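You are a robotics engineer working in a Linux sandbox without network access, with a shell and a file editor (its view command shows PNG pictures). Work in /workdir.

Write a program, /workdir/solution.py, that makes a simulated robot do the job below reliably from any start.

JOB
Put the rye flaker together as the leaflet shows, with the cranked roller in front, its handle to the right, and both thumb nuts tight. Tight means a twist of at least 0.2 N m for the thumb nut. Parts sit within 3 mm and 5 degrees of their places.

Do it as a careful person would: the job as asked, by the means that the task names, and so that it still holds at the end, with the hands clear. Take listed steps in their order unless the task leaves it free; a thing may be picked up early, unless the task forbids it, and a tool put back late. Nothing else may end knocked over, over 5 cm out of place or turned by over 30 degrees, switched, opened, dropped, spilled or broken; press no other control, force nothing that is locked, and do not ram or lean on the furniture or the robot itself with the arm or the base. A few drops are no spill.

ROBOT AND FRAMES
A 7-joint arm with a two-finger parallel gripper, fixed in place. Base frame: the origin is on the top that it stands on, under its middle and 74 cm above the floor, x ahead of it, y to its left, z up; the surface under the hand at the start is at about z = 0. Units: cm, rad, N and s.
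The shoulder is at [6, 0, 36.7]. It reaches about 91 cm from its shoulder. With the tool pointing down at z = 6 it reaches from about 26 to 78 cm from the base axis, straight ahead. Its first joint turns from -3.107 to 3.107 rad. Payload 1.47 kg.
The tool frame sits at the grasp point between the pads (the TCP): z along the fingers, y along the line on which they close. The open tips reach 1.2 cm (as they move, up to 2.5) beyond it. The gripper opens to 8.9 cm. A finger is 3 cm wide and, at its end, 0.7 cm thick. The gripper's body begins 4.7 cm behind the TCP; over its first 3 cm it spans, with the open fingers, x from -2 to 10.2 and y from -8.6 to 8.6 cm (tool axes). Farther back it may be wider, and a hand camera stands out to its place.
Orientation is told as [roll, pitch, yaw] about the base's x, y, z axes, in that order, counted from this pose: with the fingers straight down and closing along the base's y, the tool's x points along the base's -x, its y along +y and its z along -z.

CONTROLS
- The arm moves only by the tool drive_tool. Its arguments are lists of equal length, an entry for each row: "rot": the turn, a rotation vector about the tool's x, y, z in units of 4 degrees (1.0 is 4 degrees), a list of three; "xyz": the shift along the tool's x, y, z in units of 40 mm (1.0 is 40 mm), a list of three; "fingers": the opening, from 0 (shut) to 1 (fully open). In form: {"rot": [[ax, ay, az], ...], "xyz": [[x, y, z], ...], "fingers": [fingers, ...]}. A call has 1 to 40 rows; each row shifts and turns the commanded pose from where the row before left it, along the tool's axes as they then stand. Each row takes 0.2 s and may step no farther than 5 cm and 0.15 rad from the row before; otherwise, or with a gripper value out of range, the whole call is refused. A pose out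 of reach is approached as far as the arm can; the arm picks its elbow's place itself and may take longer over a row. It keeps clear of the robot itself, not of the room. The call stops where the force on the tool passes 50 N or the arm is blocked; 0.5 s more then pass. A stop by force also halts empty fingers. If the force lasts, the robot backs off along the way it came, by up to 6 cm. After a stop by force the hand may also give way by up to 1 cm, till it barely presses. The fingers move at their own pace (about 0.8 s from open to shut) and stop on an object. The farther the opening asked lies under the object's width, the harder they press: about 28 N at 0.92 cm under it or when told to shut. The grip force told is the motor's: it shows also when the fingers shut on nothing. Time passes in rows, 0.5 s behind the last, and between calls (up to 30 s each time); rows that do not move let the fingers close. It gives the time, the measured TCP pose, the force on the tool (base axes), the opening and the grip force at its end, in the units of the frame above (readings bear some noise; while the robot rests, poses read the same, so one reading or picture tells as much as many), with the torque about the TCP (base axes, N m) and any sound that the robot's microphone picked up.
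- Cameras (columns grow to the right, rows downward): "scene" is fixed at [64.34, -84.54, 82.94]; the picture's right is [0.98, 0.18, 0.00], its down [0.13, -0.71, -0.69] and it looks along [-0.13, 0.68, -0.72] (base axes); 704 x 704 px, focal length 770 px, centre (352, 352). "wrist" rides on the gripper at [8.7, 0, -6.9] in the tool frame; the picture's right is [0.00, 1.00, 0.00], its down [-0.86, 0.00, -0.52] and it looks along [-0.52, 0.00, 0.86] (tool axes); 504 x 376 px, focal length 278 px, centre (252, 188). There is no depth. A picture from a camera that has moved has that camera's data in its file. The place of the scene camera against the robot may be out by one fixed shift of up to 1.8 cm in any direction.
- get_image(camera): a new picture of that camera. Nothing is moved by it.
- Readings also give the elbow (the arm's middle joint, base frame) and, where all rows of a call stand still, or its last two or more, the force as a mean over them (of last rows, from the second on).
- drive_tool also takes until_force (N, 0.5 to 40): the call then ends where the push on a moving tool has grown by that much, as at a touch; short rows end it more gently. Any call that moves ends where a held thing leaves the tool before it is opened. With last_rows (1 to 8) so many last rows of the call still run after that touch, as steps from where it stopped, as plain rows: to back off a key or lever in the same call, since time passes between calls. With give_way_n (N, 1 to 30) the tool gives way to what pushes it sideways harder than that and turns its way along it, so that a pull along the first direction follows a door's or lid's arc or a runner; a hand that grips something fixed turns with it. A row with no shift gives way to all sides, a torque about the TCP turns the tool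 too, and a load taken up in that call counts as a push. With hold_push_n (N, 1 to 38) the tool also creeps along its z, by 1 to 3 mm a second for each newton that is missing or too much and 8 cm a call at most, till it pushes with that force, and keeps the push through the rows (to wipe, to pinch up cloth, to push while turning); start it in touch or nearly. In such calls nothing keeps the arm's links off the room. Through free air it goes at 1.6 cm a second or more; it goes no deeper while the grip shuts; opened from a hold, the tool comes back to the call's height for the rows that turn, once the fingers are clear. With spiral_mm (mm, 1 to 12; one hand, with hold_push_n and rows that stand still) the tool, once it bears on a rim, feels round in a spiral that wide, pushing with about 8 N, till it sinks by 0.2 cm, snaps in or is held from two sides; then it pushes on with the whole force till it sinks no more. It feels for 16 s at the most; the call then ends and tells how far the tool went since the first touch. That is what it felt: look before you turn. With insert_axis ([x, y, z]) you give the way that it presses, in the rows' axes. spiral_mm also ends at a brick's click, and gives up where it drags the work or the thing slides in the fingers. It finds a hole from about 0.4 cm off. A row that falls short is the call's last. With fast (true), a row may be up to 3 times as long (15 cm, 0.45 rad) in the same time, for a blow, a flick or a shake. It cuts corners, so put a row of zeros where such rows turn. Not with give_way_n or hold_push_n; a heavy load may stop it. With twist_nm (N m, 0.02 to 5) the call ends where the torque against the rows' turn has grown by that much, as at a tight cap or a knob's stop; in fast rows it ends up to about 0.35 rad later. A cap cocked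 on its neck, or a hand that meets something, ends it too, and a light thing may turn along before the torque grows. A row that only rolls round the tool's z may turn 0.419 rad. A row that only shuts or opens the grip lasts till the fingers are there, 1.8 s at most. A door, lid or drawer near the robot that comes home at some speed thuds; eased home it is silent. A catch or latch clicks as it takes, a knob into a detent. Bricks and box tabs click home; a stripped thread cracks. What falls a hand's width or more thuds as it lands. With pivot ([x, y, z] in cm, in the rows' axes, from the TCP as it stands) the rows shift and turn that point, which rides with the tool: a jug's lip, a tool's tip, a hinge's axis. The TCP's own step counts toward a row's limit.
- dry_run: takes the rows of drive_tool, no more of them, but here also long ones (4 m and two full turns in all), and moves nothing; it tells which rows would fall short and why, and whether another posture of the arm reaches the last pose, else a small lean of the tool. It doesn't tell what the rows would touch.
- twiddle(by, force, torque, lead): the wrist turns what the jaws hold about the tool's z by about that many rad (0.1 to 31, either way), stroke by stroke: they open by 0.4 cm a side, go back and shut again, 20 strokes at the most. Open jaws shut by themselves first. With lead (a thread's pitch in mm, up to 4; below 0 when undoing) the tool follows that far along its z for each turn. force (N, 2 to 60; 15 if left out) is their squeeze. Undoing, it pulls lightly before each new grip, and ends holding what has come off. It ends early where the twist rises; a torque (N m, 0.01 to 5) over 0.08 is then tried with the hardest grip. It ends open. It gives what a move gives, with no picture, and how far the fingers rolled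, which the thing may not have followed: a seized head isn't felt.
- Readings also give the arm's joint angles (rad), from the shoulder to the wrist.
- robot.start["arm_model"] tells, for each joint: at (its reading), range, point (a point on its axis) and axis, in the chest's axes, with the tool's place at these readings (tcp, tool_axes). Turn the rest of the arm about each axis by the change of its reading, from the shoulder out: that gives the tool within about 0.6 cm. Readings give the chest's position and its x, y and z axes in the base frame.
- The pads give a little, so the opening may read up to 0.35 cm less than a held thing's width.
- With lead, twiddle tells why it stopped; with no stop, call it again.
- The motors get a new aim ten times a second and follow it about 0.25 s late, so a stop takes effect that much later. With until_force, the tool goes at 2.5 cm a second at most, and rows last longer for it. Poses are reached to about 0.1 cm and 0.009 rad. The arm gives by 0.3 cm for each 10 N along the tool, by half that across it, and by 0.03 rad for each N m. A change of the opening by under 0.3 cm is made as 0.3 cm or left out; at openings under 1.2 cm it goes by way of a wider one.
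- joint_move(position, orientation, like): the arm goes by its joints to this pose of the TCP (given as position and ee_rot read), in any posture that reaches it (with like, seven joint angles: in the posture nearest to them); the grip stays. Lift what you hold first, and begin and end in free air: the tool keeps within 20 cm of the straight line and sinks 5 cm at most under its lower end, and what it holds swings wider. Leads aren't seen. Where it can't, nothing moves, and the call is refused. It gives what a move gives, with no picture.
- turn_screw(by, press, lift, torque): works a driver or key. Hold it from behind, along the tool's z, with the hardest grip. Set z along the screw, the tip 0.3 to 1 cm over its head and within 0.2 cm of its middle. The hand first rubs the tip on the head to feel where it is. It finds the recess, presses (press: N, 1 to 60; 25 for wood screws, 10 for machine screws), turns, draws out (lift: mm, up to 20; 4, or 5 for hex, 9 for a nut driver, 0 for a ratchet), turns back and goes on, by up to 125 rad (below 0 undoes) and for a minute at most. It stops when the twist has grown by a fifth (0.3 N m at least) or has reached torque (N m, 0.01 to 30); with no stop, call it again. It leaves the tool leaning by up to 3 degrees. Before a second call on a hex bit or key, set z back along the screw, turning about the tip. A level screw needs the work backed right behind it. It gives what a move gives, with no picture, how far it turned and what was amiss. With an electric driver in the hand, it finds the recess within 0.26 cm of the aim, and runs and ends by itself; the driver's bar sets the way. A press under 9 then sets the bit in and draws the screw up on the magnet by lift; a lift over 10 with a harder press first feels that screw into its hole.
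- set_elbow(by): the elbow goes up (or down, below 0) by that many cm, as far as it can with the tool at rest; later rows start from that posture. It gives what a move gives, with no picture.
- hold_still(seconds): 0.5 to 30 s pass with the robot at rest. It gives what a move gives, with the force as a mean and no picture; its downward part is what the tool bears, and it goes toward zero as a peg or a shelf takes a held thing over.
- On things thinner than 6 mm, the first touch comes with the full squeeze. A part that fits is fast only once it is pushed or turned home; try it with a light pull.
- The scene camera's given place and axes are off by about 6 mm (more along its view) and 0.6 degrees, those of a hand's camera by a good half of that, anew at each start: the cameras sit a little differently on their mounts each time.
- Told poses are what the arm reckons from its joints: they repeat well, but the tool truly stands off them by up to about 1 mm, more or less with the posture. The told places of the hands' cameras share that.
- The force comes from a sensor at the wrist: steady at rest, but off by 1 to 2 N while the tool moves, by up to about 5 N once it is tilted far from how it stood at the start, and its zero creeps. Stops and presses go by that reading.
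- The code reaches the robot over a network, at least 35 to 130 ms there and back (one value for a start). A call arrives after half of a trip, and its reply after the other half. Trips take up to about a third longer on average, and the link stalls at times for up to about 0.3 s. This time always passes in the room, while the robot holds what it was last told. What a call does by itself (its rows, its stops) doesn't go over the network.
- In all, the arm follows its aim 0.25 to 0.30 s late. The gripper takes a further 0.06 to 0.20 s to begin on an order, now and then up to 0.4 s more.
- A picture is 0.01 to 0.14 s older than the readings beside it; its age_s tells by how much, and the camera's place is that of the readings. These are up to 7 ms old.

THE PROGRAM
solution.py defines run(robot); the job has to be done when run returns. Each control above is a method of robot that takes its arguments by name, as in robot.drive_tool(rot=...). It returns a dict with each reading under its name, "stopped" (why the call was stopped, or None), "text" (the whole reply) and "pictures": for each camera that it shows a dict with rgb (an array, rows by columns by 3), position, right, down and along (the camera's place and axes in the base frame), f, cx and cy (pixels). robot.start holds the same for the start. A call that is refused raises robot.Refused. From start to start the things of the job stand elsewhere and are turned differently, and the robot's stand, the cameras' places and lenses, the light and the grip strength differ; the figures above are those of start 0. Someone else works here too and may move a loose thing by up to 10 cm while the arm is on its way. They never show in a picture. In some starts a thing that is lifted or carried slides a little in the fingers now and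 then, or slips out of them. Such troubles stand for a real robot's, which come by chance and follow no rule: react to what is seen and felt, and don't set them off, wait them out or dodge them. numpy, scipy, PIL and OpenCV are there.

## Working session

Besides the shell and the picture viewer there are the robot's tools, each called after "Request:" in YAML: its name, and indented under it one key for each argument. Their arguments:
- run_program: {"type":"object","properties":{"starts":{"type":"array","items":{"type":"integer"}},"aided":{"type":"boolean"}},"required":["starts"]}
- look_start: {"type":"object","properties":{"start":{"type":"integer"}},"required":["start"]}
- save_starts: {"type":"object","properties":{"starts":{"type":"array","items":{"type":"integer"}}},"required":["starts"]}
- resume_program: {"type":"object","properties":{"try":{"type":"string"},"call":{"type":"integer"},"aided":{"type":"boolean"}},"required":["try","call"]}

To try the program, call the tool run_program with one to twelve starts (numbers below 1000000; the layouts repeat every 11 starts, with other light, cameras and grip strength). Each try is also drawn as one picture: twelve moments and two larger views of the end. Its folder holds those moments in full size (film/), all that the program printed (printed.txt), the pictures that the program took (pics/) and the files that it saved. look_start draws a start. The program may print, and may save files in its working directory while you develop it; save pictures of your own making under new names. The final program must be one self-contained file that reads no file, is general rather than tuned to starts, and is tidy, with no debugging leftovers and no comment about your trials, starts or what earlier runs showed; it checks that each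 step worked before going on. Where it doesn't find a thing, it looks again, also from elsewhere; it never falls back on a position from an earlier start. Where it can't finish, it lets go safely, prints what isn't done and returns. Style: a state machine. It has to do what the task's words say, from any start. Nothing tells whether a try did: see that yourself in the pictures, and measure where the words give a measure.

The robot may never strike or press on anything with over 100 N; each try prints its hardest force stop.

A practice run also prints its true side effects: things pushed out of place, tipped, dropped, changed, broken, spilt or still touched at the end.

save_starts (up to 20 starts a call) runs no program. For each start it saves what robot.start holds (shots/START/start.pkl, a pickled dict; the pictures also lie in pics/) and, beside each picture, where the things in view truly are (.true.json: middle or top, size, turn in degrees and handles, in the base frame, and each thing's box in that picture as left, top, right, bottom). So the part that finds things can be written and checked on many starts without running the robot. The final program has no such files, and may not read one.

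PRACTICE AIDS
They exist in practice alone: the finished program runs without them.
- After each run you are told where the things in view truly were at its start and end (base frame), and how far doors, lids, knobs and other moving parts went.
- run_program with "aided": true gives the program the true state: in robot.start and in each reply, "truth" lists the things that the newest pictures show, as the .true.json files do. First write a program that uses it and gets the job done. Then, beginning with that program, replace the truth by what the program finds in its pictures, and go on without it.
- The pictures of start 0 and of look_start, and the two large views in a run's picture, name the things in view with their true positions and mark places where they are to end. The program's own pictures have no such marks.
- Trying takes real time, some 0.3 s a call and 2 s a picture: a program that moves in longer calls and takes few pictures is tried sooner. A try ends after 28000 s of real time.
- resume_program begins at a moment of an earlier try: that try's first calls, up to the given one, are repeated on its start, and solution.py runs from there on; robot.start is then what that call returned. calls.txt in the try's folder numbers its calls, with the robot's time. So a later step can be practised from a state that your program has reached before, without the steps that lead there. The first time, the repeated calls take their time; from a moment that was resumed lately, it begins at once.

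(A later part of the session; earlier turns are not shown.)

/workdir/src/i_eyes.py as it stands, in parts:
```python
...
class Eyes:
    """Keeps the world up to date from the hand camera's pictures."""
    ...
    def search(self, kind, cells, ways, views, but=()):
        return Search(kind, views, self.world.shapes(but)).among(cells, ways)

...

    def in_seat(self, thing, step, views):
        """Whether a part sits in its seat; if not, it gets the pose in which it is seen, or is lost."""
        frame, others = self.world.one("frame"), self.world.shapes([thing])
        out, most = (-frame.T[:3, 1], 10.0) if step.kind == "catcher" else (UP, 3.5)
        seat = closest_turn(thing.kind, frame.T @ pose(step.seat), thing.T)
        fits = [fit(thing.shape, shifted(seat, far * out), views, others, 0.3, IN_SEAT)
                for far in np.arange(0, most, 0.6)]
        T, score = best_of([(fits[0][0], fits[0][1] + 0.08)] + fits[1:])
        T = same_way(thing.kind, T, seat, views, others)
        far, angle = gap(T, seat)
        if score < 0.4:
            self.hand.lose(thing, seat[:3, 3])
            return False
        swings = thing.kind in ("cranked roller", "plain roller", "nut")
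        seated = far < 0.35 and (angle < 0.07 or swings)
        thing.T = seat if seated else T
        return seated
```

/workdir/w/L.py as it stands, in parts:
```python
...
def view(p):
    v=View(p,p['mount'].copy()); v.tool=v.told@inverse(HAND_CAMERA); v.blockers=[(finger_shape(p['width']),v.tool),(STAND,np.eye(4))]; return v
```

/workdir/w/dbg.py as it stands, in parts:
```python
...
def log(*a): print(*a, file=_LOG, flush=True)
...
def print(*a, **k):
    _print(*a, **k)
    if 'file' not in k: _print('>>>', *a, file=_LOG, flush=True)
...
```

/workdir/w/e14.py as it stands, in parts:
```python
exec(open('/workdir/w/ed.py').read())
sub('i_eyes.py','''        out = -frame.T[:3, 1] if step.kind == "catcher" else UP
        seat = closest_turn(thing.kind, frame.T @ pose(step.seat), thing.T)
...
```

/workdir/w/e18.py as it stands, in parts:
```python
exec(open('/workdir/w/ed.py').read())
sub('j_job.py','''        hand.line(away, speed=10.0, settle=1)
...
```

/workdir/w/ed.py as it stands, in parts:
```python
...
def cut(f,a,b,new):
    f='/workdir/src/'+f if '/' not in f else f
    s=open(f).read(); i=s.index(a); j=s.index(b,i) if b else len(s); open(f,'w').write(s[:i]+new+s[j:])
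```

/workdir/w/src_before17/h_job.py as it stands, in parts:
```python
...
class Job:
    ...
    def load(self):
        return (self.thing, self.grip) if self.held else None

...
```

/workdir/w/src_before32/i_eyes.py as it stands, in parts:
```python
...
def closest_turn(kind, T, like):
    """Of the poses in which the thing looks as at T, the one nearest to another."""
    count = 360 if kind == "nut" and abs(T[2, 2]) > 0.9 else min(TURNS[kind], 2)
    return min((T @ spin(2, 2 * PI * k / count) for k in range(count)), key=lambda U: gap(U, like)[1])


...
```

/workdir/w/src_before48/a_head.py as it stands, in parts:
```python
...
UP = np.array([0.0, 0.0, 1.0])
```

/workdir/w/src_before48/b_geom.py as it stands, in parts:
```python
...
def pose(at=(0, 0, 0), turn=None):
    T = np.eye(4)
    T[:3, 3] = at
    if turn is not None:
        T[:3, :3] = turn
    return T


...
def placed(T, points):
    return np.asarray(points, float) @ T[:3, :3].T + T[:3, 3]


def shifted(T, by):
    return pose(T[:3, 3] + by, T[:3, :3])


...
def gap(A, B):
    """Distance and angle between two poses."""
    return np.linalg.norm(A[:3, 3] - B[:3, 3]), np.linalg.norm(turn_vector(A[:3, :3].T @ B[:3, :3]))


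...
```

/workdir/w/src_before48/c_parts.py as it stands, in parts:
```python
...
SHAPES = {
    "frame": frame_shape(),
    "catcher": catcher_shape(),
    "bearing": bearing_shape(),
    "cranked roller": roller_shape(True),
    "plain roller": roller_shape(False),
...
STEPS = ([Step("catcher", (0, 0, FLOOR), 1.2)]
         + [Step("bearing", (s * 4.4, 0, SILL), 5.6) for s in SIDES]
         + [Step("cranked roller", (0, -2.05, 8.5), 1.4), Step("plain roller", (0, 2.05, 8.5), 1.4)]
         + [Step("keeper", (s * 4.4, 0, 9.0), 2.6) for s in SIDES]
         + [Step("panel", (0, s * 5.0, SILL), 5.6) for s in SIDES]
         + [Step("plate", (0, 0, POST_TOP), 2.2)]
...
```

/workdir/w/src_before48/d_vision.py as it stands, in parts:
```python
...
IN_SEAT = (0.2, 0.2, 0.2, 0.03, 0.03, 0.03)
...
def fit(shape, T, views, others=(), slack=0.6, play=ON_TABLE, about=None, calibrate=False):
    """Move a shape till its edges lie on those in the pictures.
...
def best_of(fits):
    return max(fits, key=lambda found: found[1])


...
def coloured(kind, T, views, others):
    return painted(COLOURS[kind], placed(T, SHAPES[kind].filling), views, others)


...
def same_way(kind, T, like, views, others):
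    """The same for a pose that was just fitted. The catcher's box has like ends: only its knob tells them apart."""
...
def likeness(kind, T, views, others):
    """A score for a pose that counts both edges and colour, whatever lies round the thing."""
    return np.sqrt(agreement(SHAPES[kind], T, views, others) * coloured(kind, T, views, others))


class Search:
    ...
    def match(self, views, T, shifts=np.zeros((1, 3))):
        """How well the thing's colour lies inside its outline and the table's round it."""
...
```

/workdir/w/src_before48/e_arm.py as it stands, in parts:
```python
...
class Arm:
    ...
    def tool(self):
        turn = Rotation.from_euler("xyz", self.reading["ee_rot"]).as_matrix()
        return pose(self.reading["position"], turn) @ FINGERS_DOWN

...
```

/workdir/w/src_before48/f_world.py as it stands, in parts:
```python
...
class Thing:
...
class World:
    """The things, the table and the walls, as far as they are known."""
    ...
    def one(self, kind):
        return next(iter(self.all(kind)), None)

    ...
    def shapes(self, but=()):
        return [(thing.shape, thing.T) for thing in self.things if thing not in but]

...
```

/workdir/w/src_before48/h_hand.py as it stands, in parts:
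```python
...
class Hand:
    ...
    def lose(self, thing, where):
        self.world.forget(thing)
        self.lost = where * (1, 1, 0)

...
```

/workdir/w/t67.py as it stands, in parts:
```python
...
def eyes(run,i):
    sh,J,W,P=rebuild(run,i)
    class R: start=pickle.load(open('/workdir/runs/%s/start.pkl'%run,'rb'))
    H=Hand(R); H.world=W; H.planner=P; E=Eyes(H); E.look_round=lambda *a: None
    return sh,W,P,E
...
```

```bash
cd /workdir; python3 - <<'EOF'
import glob,re,numpy as np
ok=[];bad=[]
for f in sorted(glob.glob('runs/*/log.txt')):
    L=[l for l in open(f) if re.match(r'\d+ (joint|drive)',l)]
    for a,b in zip(L,L[1:]):
        m=re.search(r' q \[([^\]]*)\]',a)
        if m and ' joint' in a and ' drive' in b:
            q=np.array(m.group(1).split(),float)
            if len(q)==7 and q[3]>2.75 and abs(q[2])<0.7: (bad if 'out of reach' in b else ok).append((q[3],q[4],q[5],f[5:16]))
import collections
print('ok',sorted(collections.Counter((a,round(c*2.5)/2.5) for a,b,c,_ in ok).items()))
print('ok low',sorted([o for o in ok if o[2]<-0.3],key=lambda o:o[2]))
print('bad',bad)
EOF
grep -h "out of reach" runs/04*/log.txt | grep -v set_e | sed 's/.*arm can//' | cut -c1-90 | sed 's/[0-9.]\+/N/g' | sort | uniq -c | sort -rn | head; sed -n '140,360p' src/g_plan.py
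```

```text
ok [((np.float64(2.8), -1.2), 1), ((np.float64(2.8), -0.8), 1), ((np.float64(2.8), 0.0), 1), ((np.float64(2.8), 0.4), 66), ((np.float64(2.8), 0.8), 74), ((np.float64(2.8), 1.2), 21), ((np.float64(2.9), -1.6), 1), ((np.float64(2.9), 0.4), 45), ((np.float64(2.9), 0.8), 45), ((np.float64(2.9), 1.2), 11), ((np.float64(2.9), 1.6), 1), ((np.float64(3.0), -1.2), 2), ((np.float64(3.0), -0.8), 2), ((np.float64(3.0), -0.4), 1), ((np.float64(3.0), 0.0), 3), ((np.float64(3.0), 0.4), 38), ((np.float64(3.0), 0.8), 40), ((np.float64(3.1), 0.0), 1), ((np.float64(3.1), 0.4), 12), ((np.float64(3.1), 0.8), 13), ((np.float64(3.1), 1.2), 3)]
ok low [(np.float64(2.9), np.float64(0.2), np.float64(-1.4), '023_start23'), (np.float64(3.0), np.float64(0.3), np.float64(-1.3), '023_start23'), (np.float64(2.8), np.float64(-0.1), np.float64(-1.1), '048_start10'), (np.float64(3.0), np.float64(1.7), np.float64(-1.1), '048_start81'), (np.float64(3.0), np.float64(-0.7), np.float64(-1.0), '031_start9/'), (np.float64(2.8), np.float64(1.4), np.float64(-0.7), '046_start78'), (np.float64(3.0), np.float64(1.1), np.float64(-0.6), '048_start81'), (np.float64(3.0), np.float64(-0.5), np.float64(-0.5), '046_start78')]
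bad []
      5 : row N (row N: the arm would meet the robot's body; short by N cm and N rad) | joints
      5 ': "row N (row N: the arm would meet the robot's body; short by N cm and N rad)"}
        else:
            lift = STUD_TOP + 1.5 - step.seat[2] + (2.0 if "roller" in step.kind else 0.0)
            for k in range(TURNS[step.kind]):
                end = seat @ spin(2, 2 * PI * k / TURNS[step.kind]) @ roll_of(thing.kind, thing.T)
                ways.append((0.0, [shifted(end, lift * UP), end]))
        return sorted(ways, key=lambda way: way[0])

    def way_in(self, thing, ways, grip, but=()):
        """The cheapest of these ways with this grip: its cost and its poses."""
        frame, best = self.world.one("frame"), (np.inf, None)
        for extra, path in ways:
            if extra + 0.4 < best[0]:
                cost = extra + self.put_cost(thing, [frame.T @ T for T in path], grip, frame, but)
                best = min(best, (cost, path), key=lambda way: way[0])
        return best

    def seating(self, thing, step, but=()):
        """The best few grips with which the part can go into its seat, with their costs."""
        pitches = PITCHES[np.abs(PITCHES) < {"nut": 0.01, "catcher": 0.6}.get(step.kind, 0.4)]
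        lie = resting(thing.kind, roll_of(thing.kind, thing.T))
        ways, found = self.ways_in(thing, step, but), []
        for grip in grips(thing.kind, shifted(lie, 10 * UP), lie, pitches, dearest=1):
            if len(found) < 16:
                cost = grip.cost + self.way_in(thing, ways, grip, but)[0]
                found += [(cost, grip)] if np.isfinite(cost) else []
        return sorted(found, key=lambda choice: choice[0])

    def direct(self, thing, T, seating):
        """The best of the seating grips with which a thing can be taken from the pose T, or None."""
        best = (np.inf, None)
        for cost, grip in seating:
            if cost < best[0] and T[2, :3] @ grip.lie[2, :3] > 0.85:
                best = min(best, (cost + self.pick_cost(thing, T, grip), grip), key=lambda choice: choice[0])
        return best[1]

    def free_spots(self, thing):
        """Places in easy reach with room all round, the roomiest first."""
        world = self.world
        cells = world.cells(radius=60.0)[::7]
        cells = cells[np.linalg.norm(cells[:, :2] - self.joints.shoulder[:2], axis=1) > 34]
        ring = circle(np.zeros(3), UP, thing.shape.radius + 2, 12)[0]
        bare = (world.covered(cells[:, None] + ring).max(1) < 3) & (world.covered(cells) < 2)
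        room = np.minimum((world.inside_rim(cells) - 5) * bare, world.clearance(cells, [thing]))
        for at, radius in [(T[:3, 3], 0.0) for T in self.snags] + [(at, OVERHANG) for at in world.strange_places()]:
            room = np.minimum(room, np.linalg.norm((at - cells)[:, :2], axis=1) - radius)
        merit = np.minimum(room, thing.shape.radius + 7) - 0.03 * np.linalg.norm(cells - thing.at, axis=1)
        for _ in range(4):
            best = merit.argmax()
            yield cells[best]
            merit[np.linalg.norm(cells - cells[best], axis=1) < 8] = -np.inf

    def places(self, thing, T, grip):
        """Poses in which a thing taken from T might be set down, each with the rest or holder that would take it."""
        slotted = grip.lie[:3, :3] if CARRIER.get(thing.kind) == "rest" else np.eye(3)
        if thing.kind in CARRIER and slotted[2] @ grip.lie[2, :3] > 0.9 and not grip.topples:
            for carrier in self.world.all(CARRIER[thing.kind]):
                yield from ((slot @ pose(turn=slotted), carrier) for slot in self.world.free_slots(carrier))
            if all(lie[2, :3] @ grip.lie[2, :3] < 0.95 for lie in lies(thing.kind)):
                return
        heading = yaw_of(grip.tool(T)) - self.joints.bearing(T[:3, 3]) - yaw_of(grip.tool(grip.lie))
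        poses = [upright(spot[0], spot[1], self.joints.bearing(spot) + heading + turn) @ grip.lie
                 for spot in self.free_spots(thing) for turn in (0, 0.8, -0.8, 1.6, -1.6, 2.4, -2.4, PI)]
        poses.sort(key=lambda U: max(self.joints.strain(self.joints.solve(backed(grip.tool(U), APPROACH))), 0.2))
        yield from ((U, None) for U in poses)

    def parking(self, thing, T, grip, seating):
        """A place to which this grip can bring a thing from T, and from which it can go on to its seat; or None."""
        for place, carrier in self.places(thing, T, grip):
            path = [shifted(place, 5 * UP), shifted(place, grip.drop * UP * (carrier is None))]
            if np.isfinite(self.put_cost(thing, path, grip, carrier)):
                if not seating or grip.topples or self.direct(thing, place, seating[:6]):
                    return place, carrier
                if self.fetch(thing, place, seating, as_it_lies=False):
                    return place, carrier
        return None

    def fetch(self, thing, T, seating=(), as_it_lies=True):
        """The best grip that takes a thing from T to a better place, or turns it more upright; or None."""
        ways = better_lies(thing.kind, T)
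        for lie in ways if as_it_lies else ways[:-1]:
            choices = [(grip.cost + self.pick_cost(thing, T, grip), grip) for grip in grips(thing.kind, T, lie)]
            for cost, grip in sorted(choices, key=lambda choice: choice[0])[:8]:
                grip.place = np.isfinite(cost) and self.parking(thing, T, grip, seating)
                if grip.place:
                    return grip
        return None

    def deepest(self, thing, tool, width):
        """How far the tool must be drawn back till the fingers have room round a thing; inf if that is too far."""
        back = 0.0
        for _ in range(4):
            T = backed(tool, back)
            room = apart(finger_shape(width + 0.6), T, thing.shape, thing.T, 0.2)
            for opening in (width + NARROW, width):
                room = min(room, self.world.hand_room(T, opening, [thing], 0.2)) if room > back - DEEP else room
            if room >= SNUG:
                return back
            back += SNUG + 0.03 - room
            if back > DEEP:
                break
        return np.inf

    def odd_tools(self, thing):
        """Tool poses round a thing in random order, each with its pinch and how far it stands aside of that."""
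        pinches = [pinch for pinch in odd_pinches(thing.kind) if abs(thing.T[2, :3] @ pinch.closing) < 0.88]
        ways = list(itertools.product(pinches, SIDES, PITCHES, (-1.0, -0.5, 0.0, 0.0, 0.5, 1.0)))
        for k in np.random.default_rng(len(self.snags)).permutation(len(ways)):
            pinch, side, pitch, aside = ways[k]
            tool = closing_along(side * thing.T[:3, :3] @ pinch.closing, pitch, placed(thing.T, pinch.point))
            tool = tool @ pose((aside, 0, DEEP - tip_reach(pinch.width)))
            if tool[2, 2] < -0.45 and self.joints.may_reach(backed(tool, DEEP)):
                yield tool, pinch, abs(aside)

    def odd_grips(self, thing):
        """Tool poses and pinches of any sort that are in reach and have room round a thing; the best first."""
        found = []
        for tool, pinch, aside in itertools.islice(self.odd_tools(thing), 2500):
            back = self.deepest(thing, tool, pinch.width) if len(found) < 150 else np.inf
            if back < DEEP and self.posture(backed(tool, back), [thing]) is not None:
                lever = np.linalg.norm(pinch.point - thing.shape.filling.mean(0))
                cost = lever + 1.5 * back + aside + 3 * np.arccos(min(-tool[2, 2], 1))
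                found.append((backed(tool, back), pinch._replace(cost=cost)))
        return sorted(found, key=lambda way: way[1].cost)

    def salvage(self, thing):
        """A grip that gets a thing out of a tight spot, if only to let it topple on a free place; or None."""
        hanging = resting(thing.kind, pose(turn=thing.T[:3, :3]))
        for tool, pinch in self.odd_grips(thing):
            for lie in better_lies(thing.kind, thing.T) + [hanging]:
                grip = Grip(inverse(tool) @ thing.T, pinch, 0.0, lie, True)
                grip.opening, grip.topples = min(grip.width + NARROW, FULL_OPEN), lie is hanging
                if not np.isfinite(self.pick_cost(thing, thing.T, grip)):
                    break
                grip.place = grip.tool(lie)[2, 2] < -0.45 and self.parking(thing, thing.T, grip, ())
                if grip.place:
                    return grip
        return None

    def outlets(self, thing):
        """Straight shifts along the table that bring a thing nearer or more into the open, the best first."""
        def merit(by):
            T = shifted(thing.T, by)
            room = self.world.room(thing.shape, T, [thing], 6.0)
            return room, room - 0.5 * max(abs(self.joints.radius(T[:3, 3]) - 48) - 18, 0) - 0.05 * np.linalg.norm(by)

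        (first_room, first), found = merit(np.zeros(3)), []
        for way in circle(np.zeros(3), UP, 1.0, 60)[0]:
            for far in range(1, 13):
                room, gain = merit(far * way)
                if room < min(first_room, 0.0) - 0.4 or self.world.inside_rim(thing.middle + far * way) < 8:
                    break
                found += [(gain, far * way)] if far % 3 == 0 and gain > first + 0.3 else []
        return [by for _, by in sorted(found, key=lambda outlet: -outlet[0])]

    def dragging(self, thing):
        """A tool pose with the shut fingers on a thing, and a shift that draws it to a better place; or None."""
        def fits(tools):
            clear = all(self.world.hand_room(T, 0.0, [thing], 0.3) > SNUG for T in dense(tools))
            return clear and self.followed(tools, [thing]) is not None

        shape, starts = thing.shape, []
        sky = placed(inverse(thing.T), 1000 * UP)
        tops = placed(thing.T, sky + shape.crossing(sky, shape.filling)[:, None] * (shape.filling - sky))
        tops = sorted(tops, key=lambda top: np.linalg.norm((top - thing.middle)[:2]))[:45:8]
        for top, pitch, yaw in itertools.product(tops, PITCHES, np.arange(0, 2 * PI, PI / 12)):
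            tool = tool_pose((0, 0, 0), yaw, pitch)
            tool = shifted(tool, top - placed(tool, (-1.55 * np.sign(tool[2, 0].round(2)), 0, tip_reach(0.0))))
            if len(starts) < 30 and fits([tool]) and fits([tool, backed(tool, APPROACH)]):
                starts.append(tool)
        for by, tool in itertools.product(self.outlets(thing)[:20], starts):
            end = shifted(tool, by)
            if fits([end, tool]) and fits([end, backed(end, APPROACH)]):
                return tool, by
        return None

    def moves(self, step):
        """What might be taken next, the best first: a thing, a grip or None, and whether it is only set down."""
        frame = self.world.one("frame")
        yield from ((thing, self.fetch(thing, thing.T), True) for thing in self.shut_in_by(step))
        parts = sorted(self.world.loose(step.kind), key=lambda thing: (
            thing.carrier is not frame, not thing.fallen, abs(self.joints.radius(thing.at) - 45)))
        first = parts[:1] if parts[0].fallen else parts
        seating = self.seating(parts[0], step, parts[1:] if parts[0].carrier is frame else ())
        if seating:
            yield from ((thing, self.direct(thing, thing.T, seating), False) for thing in first)
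            yield from ((thing, self.fetch(thing, thing.T, seating), True) for thing in first)
            others = self.in_the_way(parts[0].at, lambda away: self.can_take(parts[0], away))
        else:
            others = self.in_the_way(placed(frame.T, (0, -6, 0)), lambda away: self.seating(parts[0], step, away))
        yield from ((other, self.fetch(other, other.T), True) for other in others)
        yield from ((thing, self.salvage(thing), True) for thing in (first if seating else others))
        yield from ((thing, self.direct(thing, thing.T, seating), False) for thing in parts[len(first):])

    def move_for(self, step):
        return next((move for move in self.moves(step) if move[1]), None)

    def can_take(self, thing, but=()):
        return any(np.isfinite(self.pick_cost(thing, thing.T, grip, but))
                   for lie in better_lies(thing.kind, thing.T) for grip in grips(thing.kind, thing.T, lie))

    def in_the_way(self, at, works):
        """The fewest loose parts round a place without which something works."""
        loose = [thing for thing in self.world.things if thing.kind in PINCHES and not thing.carrier]
        away = sorted(loose, key=lambda thing: np.linalg.norm(thing.middle - at))[:6]
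        if not works(away):
            return []
        for thing in away[::-1]:
            fewer = [other for other in away if other is not thing]
            away = fewer if works(fewer) else away
        return away

    def shut_in_by(self, step):
        """The parts that could no longer be taken once this step is done."""
        world, frame = self.world, self.world.one("frame")
        near = [thing for thing in world.things if thing.kind in PINCHES and not thing.carrier
                and thing.kind != step.kind and np.linalg.norm(thing.at - frame.at) < 20]
        world.things.append(Thing(step.kind, frame.T @ pose(step.seat), frame))
        shut_in = [thing for thing in near if not self.can_take(thing)]
        world.things.pop()
        return shut_in
```

```bash
cd /workdir; python3 - <<'EOF'
exec(open('/workdir/w/ed.py').read())
cut('i_eyes.py','    def in_seat(self, thing, step, views):',None,'''    def fit_in_guides(self, step, seat, views, others):
        """The best pose of a step's part in its seat or on the way into it, and its score."""
        out, most = (-seat[:3, 1], 10.0) if step.kind == "catcher" else (UP, 3.5)
        fits = [fit(SHAPES[step.kind], shifted(seat, far * out), views, others, 0.3, IN_SEAT)
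                for far in np.arange(0, most, 0.6)]
        return best_of((T, score + 0.08 * (gap(T, seat)[0] < 0.25)) for T, score in fits)

    def in_seat(self, thing, step, views):
        """Whether a part sits in its seat; if not, it gets the pose in which it is seen, or is lost."""
        others = self.world.shapes([thing])
        seat = closest_turn(thing.kind, self.world.one("frame").T @ pose(step.seat), thing.T)
        T, score = self.fit_in_guides(step, self.world.one("frame").T @ pose(step.seat), views, others)
''')
EOF
cp w/src_before48/i_eyes.py w/tmp_i.py; git -C . status >/dev/null 2>&1; python3 - <<'EOF'
exec(open('/workdir/w/ed.py').read())
cut('i_eyes.py','    def fit_in_guides(self, step, seat, views, others):',None,'''    def fit_in_guides(self, kind, seat, views, others):
        """The best pose of a part in its seat or on the way into it, and its score."""
        out, most = (-self.world.one("frame").T[:3, 1], 10.0) if kind == "catcher" else (UP, 3.5)
        fits = [fit(SHAPES[kind], shifted(seat, far * out), views, others, 0.3, IN_SEAT)
                for far in np.arange(0, most, 0.6)]
        T, score = best_of((T, score + 0.08 * (gap(T, seat)[0] < 0.25)) for T, score in fits)
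        return same_way(kind, T, seat, views, others), score

    def in_seat(self, thing, step, views):
        """Whether a part sits in its seat; if not, it gets the pose in which it is seen, or is lost."""
        seat = closest_turn(thing.kind, self.world.one("frame").T @ pose(step.seat), thing.T)
        T, score = self.fit_in_guides(thing.kind, seat, views, self.world.shapes([thing]))
        far, angle = gap(T, seat)
        if score < 0.4:
            self.hand.lose(thing, seat[:3, 3])
            return False
        swings = thing.kind in ("cranked roller", "plain roller", "nut")
        seated = far < 0.35 and (angle < 0.07 or swings)
        thing.T = seat if seated else T
        return seated
''')
EOF
cat > w/t85.py <<'EOF'
exec(open('/workdir/w/L.py').read())
import types
# edges and colour at a seat, seen from the three 'find' pictures: empty seats against filled ones
for r in sorted(glob.glob('/workdir/runs/04[0-8]_*/shots.pkl'))[int(sys.argv[1])::2]:
    run=r.split('/')[3]; sh=load(run+'/')
    if 'things' not in sh[-1]: continue
    for i,p in enumerate(sh[:-3]):
        if p['state']=='find' and sh[i-1]['state'] not in ('find','calibrate') and sh[i+2]['state']=='find':
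            things=[Thing(k,T) for k,T in p['things']]; F=dict(p['things'])['frame']; views=[view(o) for o in sh[i:i+3]]
            if np.linalg.norm((views[0].tool[:3,3]-F[:3,3])[:2])>22: continue
            W=World(None); W.things=things; eyes=Eyes(types.SimpleNamespace(world=W))
            at=lambda s:[t for t in things if t.kind==s.kind and np.linalg.norm(placed(F,s.seat)-t.at)<.5]
            done=[s for s in STEPS if at(s)]; nxt=[s for s in STEPS if not at(s)][:1]
            for s,tag in [(s,'EMPTY') for s in nxt]+[(s,'full') for s in done[-1:]]:
                others=W.shapes(at(s)); seat=F@pose(s.seat)
                T,sc=eyes.fit_in_guides(s.kind,seat,views,others)
                print(tag,s.kind,run,i,'edges %.2f colour %.2f like %.2f far %.2f'%(sc,coloured(s.kind,T,views,others),likeness(s.kind,T,views,others),gap(T,seat)[0]),flush=True)
EOF
(timeout 570 python3 w/t85.py 0 > w/o1.txt & timeout 570 python3 w/t85.py 1 > w/o2.txt; wait); cat w/o1.txt w/o2.txt | sort
```

```text
EMPTY bearing 046_start79 30 edges 0.36 colour 0.06 like 0.13 far 0.25
EMPTY bearing 046_start83 42 edges 0.52 colour 0.03 like 0.12 far 0.23
EMPTY bearing 047_start90 38 edges 0.35 colour 0.08 like 0.17 far 2.09
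EMPTY catcher 047_start95 20 edges 0.31 colour 0.00 like 0.00 far 0.24
EMPTY catcher 048_start106 21 edges 0.34 colour 0.00 like 0.00 far 0.22
EMPTY catcher 048_start106 29 edges 0.27 colour 0.07 like 0.14 far 3.02
EMPTY catcher 048_start81 19 edges 0.31 colour 0.14 like 0.20 far 0.18
EMPTY cranked roller 048_start106 60 edges 0.15 colour 0.29 like 0.21 far 2.21
EMPTY hopper 048_start103 113 edges 0.77 colour 0.93 like 0.80 far 0.05
EMPTY hopper 048_start81 114 edges 0.35 colour 0.18 like 0.25 far 0.43
EMPTY keeper 046_start78 61 edges 0.33 colour 0.09 like 0.17 far 1.19
EMPTY nut 046_start78 107 edges 0.35 colour 0.51 like 0.37 far 0.22
EMPTY nut 046_start78 137 edges 0.31 colour 0.08 like 0.14 far 0.13
EMPTY nut 046_start78 145 edges 0.23 colour 0.11 like 0.16 far 0.32
EMPTY nut 047_start94 95 edges 0.08 colour 0.00 like 0.00 far 0.00
EMPTY nut 047_start95 121 edges 0.30 colour 0.04 like 0.09 far 0.25
EMPTY nut 047_start95 129 edges 0.33 colour 0.03 like 0.09 far 0.18
EMPTY nut 048_start106 118 edges 0.46 colour 0.05 like 0.14 far 0.08
EMPTY nut 048_start106 152 edges 0.33 colour 0.00 like 0.00 far 1.78
EMPTY nut 048_start107 93 edges 0.25 colour 0.01 like 0.04 far 0.03
EMPTY nut 048_start93 105 edges 0.81 colour 0.00 like 0.00 far 1.87
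EMPTY panel 048_start81 76 edges 0.43 colour 0.00 like 0.00 far 2.42
full bearing 046_start79 30 edges 0.92 colour 0.90 like 0.87 far 0.20
full bearing 047_start90 38 edges 0.93 colour 0.88 like 0.87 far 0.13
full bearing 048_start106 60 edges 0.95 colour 0.70 like 0.78 far 0.06
full catcher 046_start83 42 edges 0.79 colour 0.81 like 0.76 far 0.18
full keeper 048_start81 76 edges 0.78 colour 0.96 like 0.82 far 0.11
full nut 046_start78 137 edges 0.85 colour 0.94 like 0.85 far 0.07
full nut 046_start78 145 edges 0.93 colour 0.94 like 0.89 far 0.03
full nut 047_start94 95 edges 0.94 colour 0.96 like 0.91 far 0.11
full nut 048_start103 113 edges 0.77 colour 0.63 like 0.66 far 0.06
full nut 048_start106 152 edges 0.94 colour 0.94 like 0.90 far 0.10
full nut 048_start107 93 edges 1.04 colour 0.91 like 0.93 far 0.24
full nut 048_start81 114 edges 1.03 colour 0.67 like 0.80 far 0.05
full plain roller 046_start78 61 edges 0.89 colour 0.62 like 0.71 far 0.08
full plate 046_start78 107 edges 0.96 colour 0.86 like 0.87 far 0.10
full plate 047_start95 121 edges 0.91 colour 0.96 like 0.89 far 0.17
full plate 047_start95 129 edges 0.91 colour 0.93 like 0.88 far 0.14
full plate 048_start106 118 edges 0.93 colour 0.94 like 0.89 far 0.11
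full plate 048_start93 105 edges 0.95 colour 0.96 like 0.91 far 0.08
```

```bash
cd /workdir && wc -l src/*.py && cat src/j_job.py
```

```text
    21 src/a_head.py
   196 src/b_geom.py
   281 src/c_parts.py
   497 src/d_vision.py
   213 src/e_arm.py
   133 src/f_world.py
   475 src/g_plan.py
   184 src/h_hand.py
   220 src/i_eyes.py
   345 src/j_job.py
  2565 total


# ---------------------------------------------------------------- the job

MOST_TRIES = 40  # plans and troubles in one step


class Job:
    """The state machine. Each state is a method that returns the next state; a Trouble leads to `recover`."""

    def __init__(self, robot):
        self.robot, self.hand = robot, Hand(robot)
        self.arm, self.world, self.planner = self.hand.arm, self.hand.world, self.hand.planner
        self.eyes = Eyes(self.hand)
        self.step = self.thing = self.grip = self.path = None
        self.parking = False  # the thing in hand is only to be set down elsewhere
        self.fallen = set()  # the kinds of which a part may have fallen
        self.tries = collections.Counter()

    def run(self):
        state = self.rise
        while state:
            try:
                state = state()
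            except Exception as trouble:  # whatever it is, the part in hand must not be left hanging
                print("trouble:", trouble)
                state = None if state == self.give_up else self.recover

    @property
    def frame(self):
        return self.world.one("frame")

    def seat(self, height=0.0):
        """The pose of the part that far over its seat."""
        return shifted(self.frame.T @ self.path[-1], height * UP)

    # ------------------------------------------------------------ getting to know the table

    def rise(self):
        """See where the table is, and bring the hand over it."""
        self.world.add_table(View(self.robot.start["pictures"]["scene"]))
        self.hand.climb()
        return self.survey

    def survey(self):
        """Look over the table for the leaflet and the frame."""
        eyes, world = self.eyes, self.world
        self.tries[None] += 4
        eyes.scan()
        if eyes.views and not world.one("leaflet"):
            eyes.spot_leaflet()
        if not world.one("leaflet"):
            raise Trouble("the leaflet was not found")
        world.unknown = 11.0
        T, score = eyes.search("frame", world.cells(), [np.eye(4)], eyes.views)
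        if score < DOUBTFUL:
            raise Trouble("the frame was not found")
        world.things.append(Thing("frame", T))
        return self.calibrate

    def calibrate(self):
        """See the frame from all sides; that tells how the camera sits on the hand."""
        eyes, frame, leaflet, views = self.eyes, self.frame, self.world.one("leaflet"), []
        for turn in (-2.4, -0.8, 0.8, 2.4):
            views += self.hand.look_at(frame.at + 7 * UP, 22.0, turns=(turn, 0.8 * turn, 1.15 * turn), pitches=(0, 0.2))
        if len(views) < 3 or not eyes.calibrate(frame, views):
            self.world.forget(frame)
            eyes.views = []
            raise Trouble("the frame does not look as it should")
        eyes.views += views
        leaflet.T = eyes.fit_leaflet([leaflet.T])[0]
        return self.find

    def find(self):
        """Look for the missing parts: where one was lost, then all over the table, then lying in any way."""
        eyes, world, lost = self.eyes, self.world, self.hand.lost
        world.unknown, self.hand.lost = 11.0, None
        if lost is not None:
            eyes.look_round(lost, 36.0, (0, -1.6, 1.6))
        eyes.spot_parts(world.cells() if lost is None else world.cells(lost, 25.0), self.fallen)
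        for scan in range(3):
            if world.missing():
                eyes.scan()
                eyes.spot_parts(world.cells(), self.fallen | set(world.missing() if scan else ()))
        world.unknown, eyes.views = 8.5, []
        if world.missing():
            print("not found:", ", ".join(world.missing()))
        return self.choose

    # ------------------------------------------------------------ taking a part

    def choose(self):
        """Take up the leaflet's next step."""
        self.step = next((step for step in STEPS if step not in self.world.seated), None)
        if self.step is None:
            return self.inspect
        return self.plan if self.world.loose(self.step.kind) else self.give_up

    def plan(self):
        """Choose a part and a grip; a part may first have to go to a better place."""
        self.tries[self.step] += 1
        if self.hand.lost is not None:
            return self.find
        if self.tries[self.step] > MOST_TRIES:
            return self.give_up
        self.thing = self.world.loose(self.step.kind)[0]
        if self.thing.kind == "catcher" and self.thing.carrier:
            return self.push
        for bend in (BENT, STRETCHED):
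            self.arm.joints.low[3] = bend
            if move := self.planner.move_for(self.step):
                self.thing, self.grip, self.parking = move
                return self.reach
        return self.drag

    def drag(self):
        """Draw a part that can't be gripped where it lies into the open, under the shut fingers."""
        arm, hand = self.arm, self.hand
        thing = self.thing = max(self.world.loose(self.step.kind), key=lambda part: part.fallen)
        way = None if thing.carrier else self.planner.dragging(thing)
        if way is None:
            print(f"no way to bring the {thing.kind} to its seat")
            return self.give_up
        tool, by = way
        self.tries[self.step] += 3
        self.fallen.add(thing.kind)
        arm.grip(0.0)
        hand.travel(backed(tool, APPROACH))
        if not hand.feel(backed(tool, 1.5), 5.0, 2.5) and hand.feel(backed(tool, -0.5), 4.0, 1.0):
            hand.line(shifted(arm.aim, -0.25 * UP))
            hand.feel(shifted(arm.aim, by), 20.0, 2.5)
        hand.lose(thing, arm.tool[:3, 3])
        hand.line(backed(arm.aim, APPROACH), speed=10.0)
        return self.plan

    def reach(self):
        """Go over the part and look at it once more: it or a neighbour may have been moved."""
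        thing, grip, before = self.thing, self.grip, self.thing.T
        self.arm.grip(grip.opening)
        self.hand.travel(backed(grip.tool(before), APPROACH))
        view = self.hand.look()
        if not self.eyes.measure(thing, view):
            self.hand.lose(thing if thing.carrier in (None, self.frame) else thing.carrier, thing.middle)
            raise Trouble(f"the {thing.kind} is not where it was")
        far, angle = gap(before, thing.T)
        if self.eyes.notice_changes(view, [thing, thing.carrier]) or far > 1.5 or angle > 0.3:
            return self.plan
        return self.take if np.isfinite(self.planner.pick_cost(thing, thing.T, grip)) else self.plan

    def take(self):
        """Come down round the part, grip it and lift it clear."""
        hand, thing = self.hand, self.thing
        tool = self.grip.tool(thing.T)
        hand.line(backed(tool, 5.5))
        if hand.feel(backed(tool, 4.0), 5.0, 2.5) or not self.eyes.still_there(thing, hand.look()):
            raise Trouble(f"the {thing.kind} is no longer before the fingers")
        if hand.feel(tool, 5.0, 2.5) and gap(self.arm.tool, tool)[0] > 0.2:
            raise Trouble(f"the fingers met something on the way to the {thing.kind}")
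        guided = thing.carrier is self.frame
        hand.close_on(thing, self.grip)
        if not guided:
            hand.line(shifted(tool, LIFT * UP), speed=8.0)
        elif hand.feel(shifted(tool, (self.step.entry + 0.6) * UP), 10.0, 2.5):
            return self.screw if thing.kind == "nut" else self.insert
        return self.park if self.parking else self.carry

    def park(self):
        """Set the part down on a free place, or in its rest or holder."""
        hand, thing, grip = self.hand, self.thing, self.grip
        seating = self.planner.seating(thing, self.step) if thing.kind == self.step.kind else ()
        parking = functools.partial(self.planner.parking, thing, thing.T, grip)
        place, grip.place = parking(seating) or grip.place or parking(()), None
        if place is None:
            raise Trouble(f"no place to set the {thing.kind} down")
        T, carrier = place
        hand.travel(grip.tool(shifted(T, 5 * UP)))
        hand.unloaded = self.arm.rest()
        view = hand.look()
        with contextlib.suppress(Trouble):  # a part that hangs askew is set down all the same
            hand.follow_slide(view)
        if carrier:
            slot = inverse(carrier.T) @ T
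            self.eyes.measure(carrier, view)
            T = carrier.T @ slot
        hand.bring(shifted(T, (MOST_SLIDE + 0.5) * UP), speed=8.0, settle=1)
        hand.lead(T, 0.5 if carrier else MOST_SLIDE)
        hand.let_go(T @ inverse(roll_of(thing.kind, T)) if carrier else T, carrier)  # a crank swings down
        if grip.topples:
            self.fallen.add(thing.kind)
            hand.lose(thing, thing.middle)
        return self.plan

    # ------------------------------------------------------------ seating it

    def carry(self):
        """Bring the part over its seat."""
        planner, thing = self.planner, self.thing
        self.path = planner.way_in(thing, planner.ways_in(thing, self.step), self.grip)[1]
        if self.path is None:
            return self.park
        self.hand.travel(self.grip.tool(self.frame.T @ self.path[0]))
        return self.align

    def align(self):
        """Measure the part and the frame in one picture, from high up and again just over the guides."""
        hand = self.hand
        hand.unloaded = self.arm.rest()
        for height in (1.1, 0.7):
            view = hand.look()
            slid = hand.follow_slide(view)
            if not self.eyes.measure_frame(view):
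                if not self.eyes.measure(self.frame, view):
                    raise Trouble("the frame is not where it was")
                return self.back_out
            if slid and self.planner.way_in(self.thing, [(0, self.path)], self.grip)[1] is None:
                return self.back_out
            hand.bring(shifted(self.frame.T @ self.path[1], (self.step.entry + height) * UP), speed=8.0, settle=2)
        return {"catcher": self.slide, "nut": self.screw}.get(self.step.kind, self.insert)

    def insert(self):
        self.hand.lead(self.seat(), min(1.3, self.step.entry - 0.5))
        self.hand.let_go(self.seat(), self.frame)
        return self.check

    def slide(self):
        """Lower the catcher before its rails and slide it in as far as the hand can go."""
        hand, start = self.hand, self.frame.T @ self.path[1]
        hand.lead(shifted(start, -0.1 * UP), 0.6)
        hand.line(shifted(self.arm.aim, 0.15 * UP))
        hand.lead(self.seat(), 0.3, self.frame.T[:3, 1], beyond=0.0)
        hand.let_go(self.seat(-0.1), self.frame)
        return self.push

    def push(self):
        """See that the catcher stands no farther out than it was left, and push it home."""
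        hand, catcher, frame = self.hand, self.thing, self.frame.T
        out = placed(inverse(frame), catcher.at)[1]
        way = self.planner.shove(out, [catcher], 0.2)
        if way is None:
            raise Trouble("no room to push the catcher")
        opening, (above, start, end, away) = way
        self.arm.grip(opening)
        hand.travel(above)
        self.eyes.in_seat(catcher, self.step, [hand.look()])
        if catcher not in self.world.things:
            raise Trouble("the catcher is not between its rails")
        if placed(inverse(frame), catcher.at)[1] < out - 0.35:
            return self.plan
        if hand.feel(start, 5.0, 2.5):
            catcher.T = frame @ pose((0, out - 0.8, FLOOR))
            raise Trouble("the fingers met something before the catcher")
        self.tries["push"] += 1
        hand.feel(end, min(3.0 + 2 * self.tries["push"], 20.0), 2.0)
        short = (inverse(frame) @ (end - self.arm.tool))[1, 3] - OVER_PUSH
        hand.line(away, speed=10.0, settle=1)
        catcher.T = frame @ pose((0, -short, FLOOR))
        return self.plan if short > 0.35 and self.tries["push"] < 4 else self.check

    def screw(self):
        """Put the nut on its stud, run it down, and turn it till it has borne the tight twist twice in a row."""
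        hand, arm, tight = self.hand, self.arm, []
        hand.lead(self.seat(THREAD_START), 0.55)
        for _ in range(2):
            if hand.left_to(self.seat(), -UP) > 0.15:
                arm.run_down()
        arm.grip(self.grip.loose + 0.3)
        while tight[-2:] != [True, True] and len(tight) < 12:
            tight.append(arm.stroke(self.seat(0.45 + tip_reach(self.grip.width))[:3, 3], self.grip.loose + 0.3))
        hand.gripped = 0.0
        hand.let_go(self.seat(), self.frame)
        if not all(tight[-2:]):
            raise Trouble("the nut does not come tight")
        return self.check

    def check(self):
        """See that the part sits in its seat."""
        view = self.hand.look()
        self.eyes.measure_frame(view)
        if not self.eyes.in_seat(self.thing, self.step, [view]):
            raise Trouble(f"the {self.thing.kind} does not sit in its seat")
        self.world.seated[self.step] = self.thing
        return self.choose

    # ------------------------------------------------------------ troubles and the end

    def recover(self):
        """Get clear of whatever went wrong, and go on from what is known now."""
        arm, hand = self.arm, self.hand
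        self.tries[self.step] += 2
        if self.tries[self.step] > MOST_TRIES:
            return self.give_up
        if self.step is None:
            return self.find if self.frame else self.rise
        self.planner.snags.append(arm.aim)
        if hand.load:
            return self.back_out
        if self.thing not in self.world.things and self.thing.carrier in (None, self.frame):
            self.fallen.add(self.thing.kind)
        arm.grip(max(arm.opening, arm.width, self.grip.loose))
        if arm.aim[2, 3] < STUD_TOP + 4:
            arm.feel(backed(arm.aim, APPROACH), 10.0)
        if sum(gap(arm.aim, T)[0] < 1 for T in self.planner.snags) > 2:
            hand.climb()
        return self.plan

    def back_out(self):
        """Draw the held part out of its guides; try again once, and after that grip it anew."""
        arm, frame = self.arm, self.frame
        self.tries[self.step] += 1
        rise = STUD_TOP + 1.5 - self.planner.lowest(arm.aim, arm.width, self.hand.load)
        if np.linalg.norm((arm.aim[:3, 3] - frame.at)[:2]) > 18:
            rise = LIFT
        self.hand.feel(shifted(arm.aim, max(rise, 0.5) * UP), 20.0, 2.5)
        return self.park if self.parking or self.tries[self.step] % 6 < 3 else self.carry

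    def inspect(self):
        """Look at the whole flaker from two sides, with the hand well clear."""
        eyes, world = self.eyes, self.world
        eyes.look_round(self.frame.at + 10 * UP, 30.0, (-1.2, 1.2))
        views, eyes.views = eyes.views, []
        for step, thing in list(world.seated.items()):
            shown = sum(len(visible_edges(thing.shape, thing.T, view, world.shapes([thing]))[0]) for view in views)
            if shown > 100 and not eyes.in_seat(thing, step, views):
                del world.seated[step]
                return self.choose
        print("the flaker is together")
        return None

    def give_up(self):
        """Set down what is held, go clear and tell what is left."""
        arm, hand = self.arm, self.hand
        try:
            if hand.load:
                self.park()
        except (Trouble, self.robot.Refused):
            if hand.load:
                arm.feel(shifted(arm.aim, -arm.aim[2, 3] * UP), 4.0)
                arm.grip(self.grip.loose)
        arm.feel(shifted(arm.aim, APPROACH * UP), 10.0)
        print("not done:", ", ".join(step.kind for step in STEPS if step not in self.world.seated))
        return None


def run(robot):
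    Job(robot).run()
```

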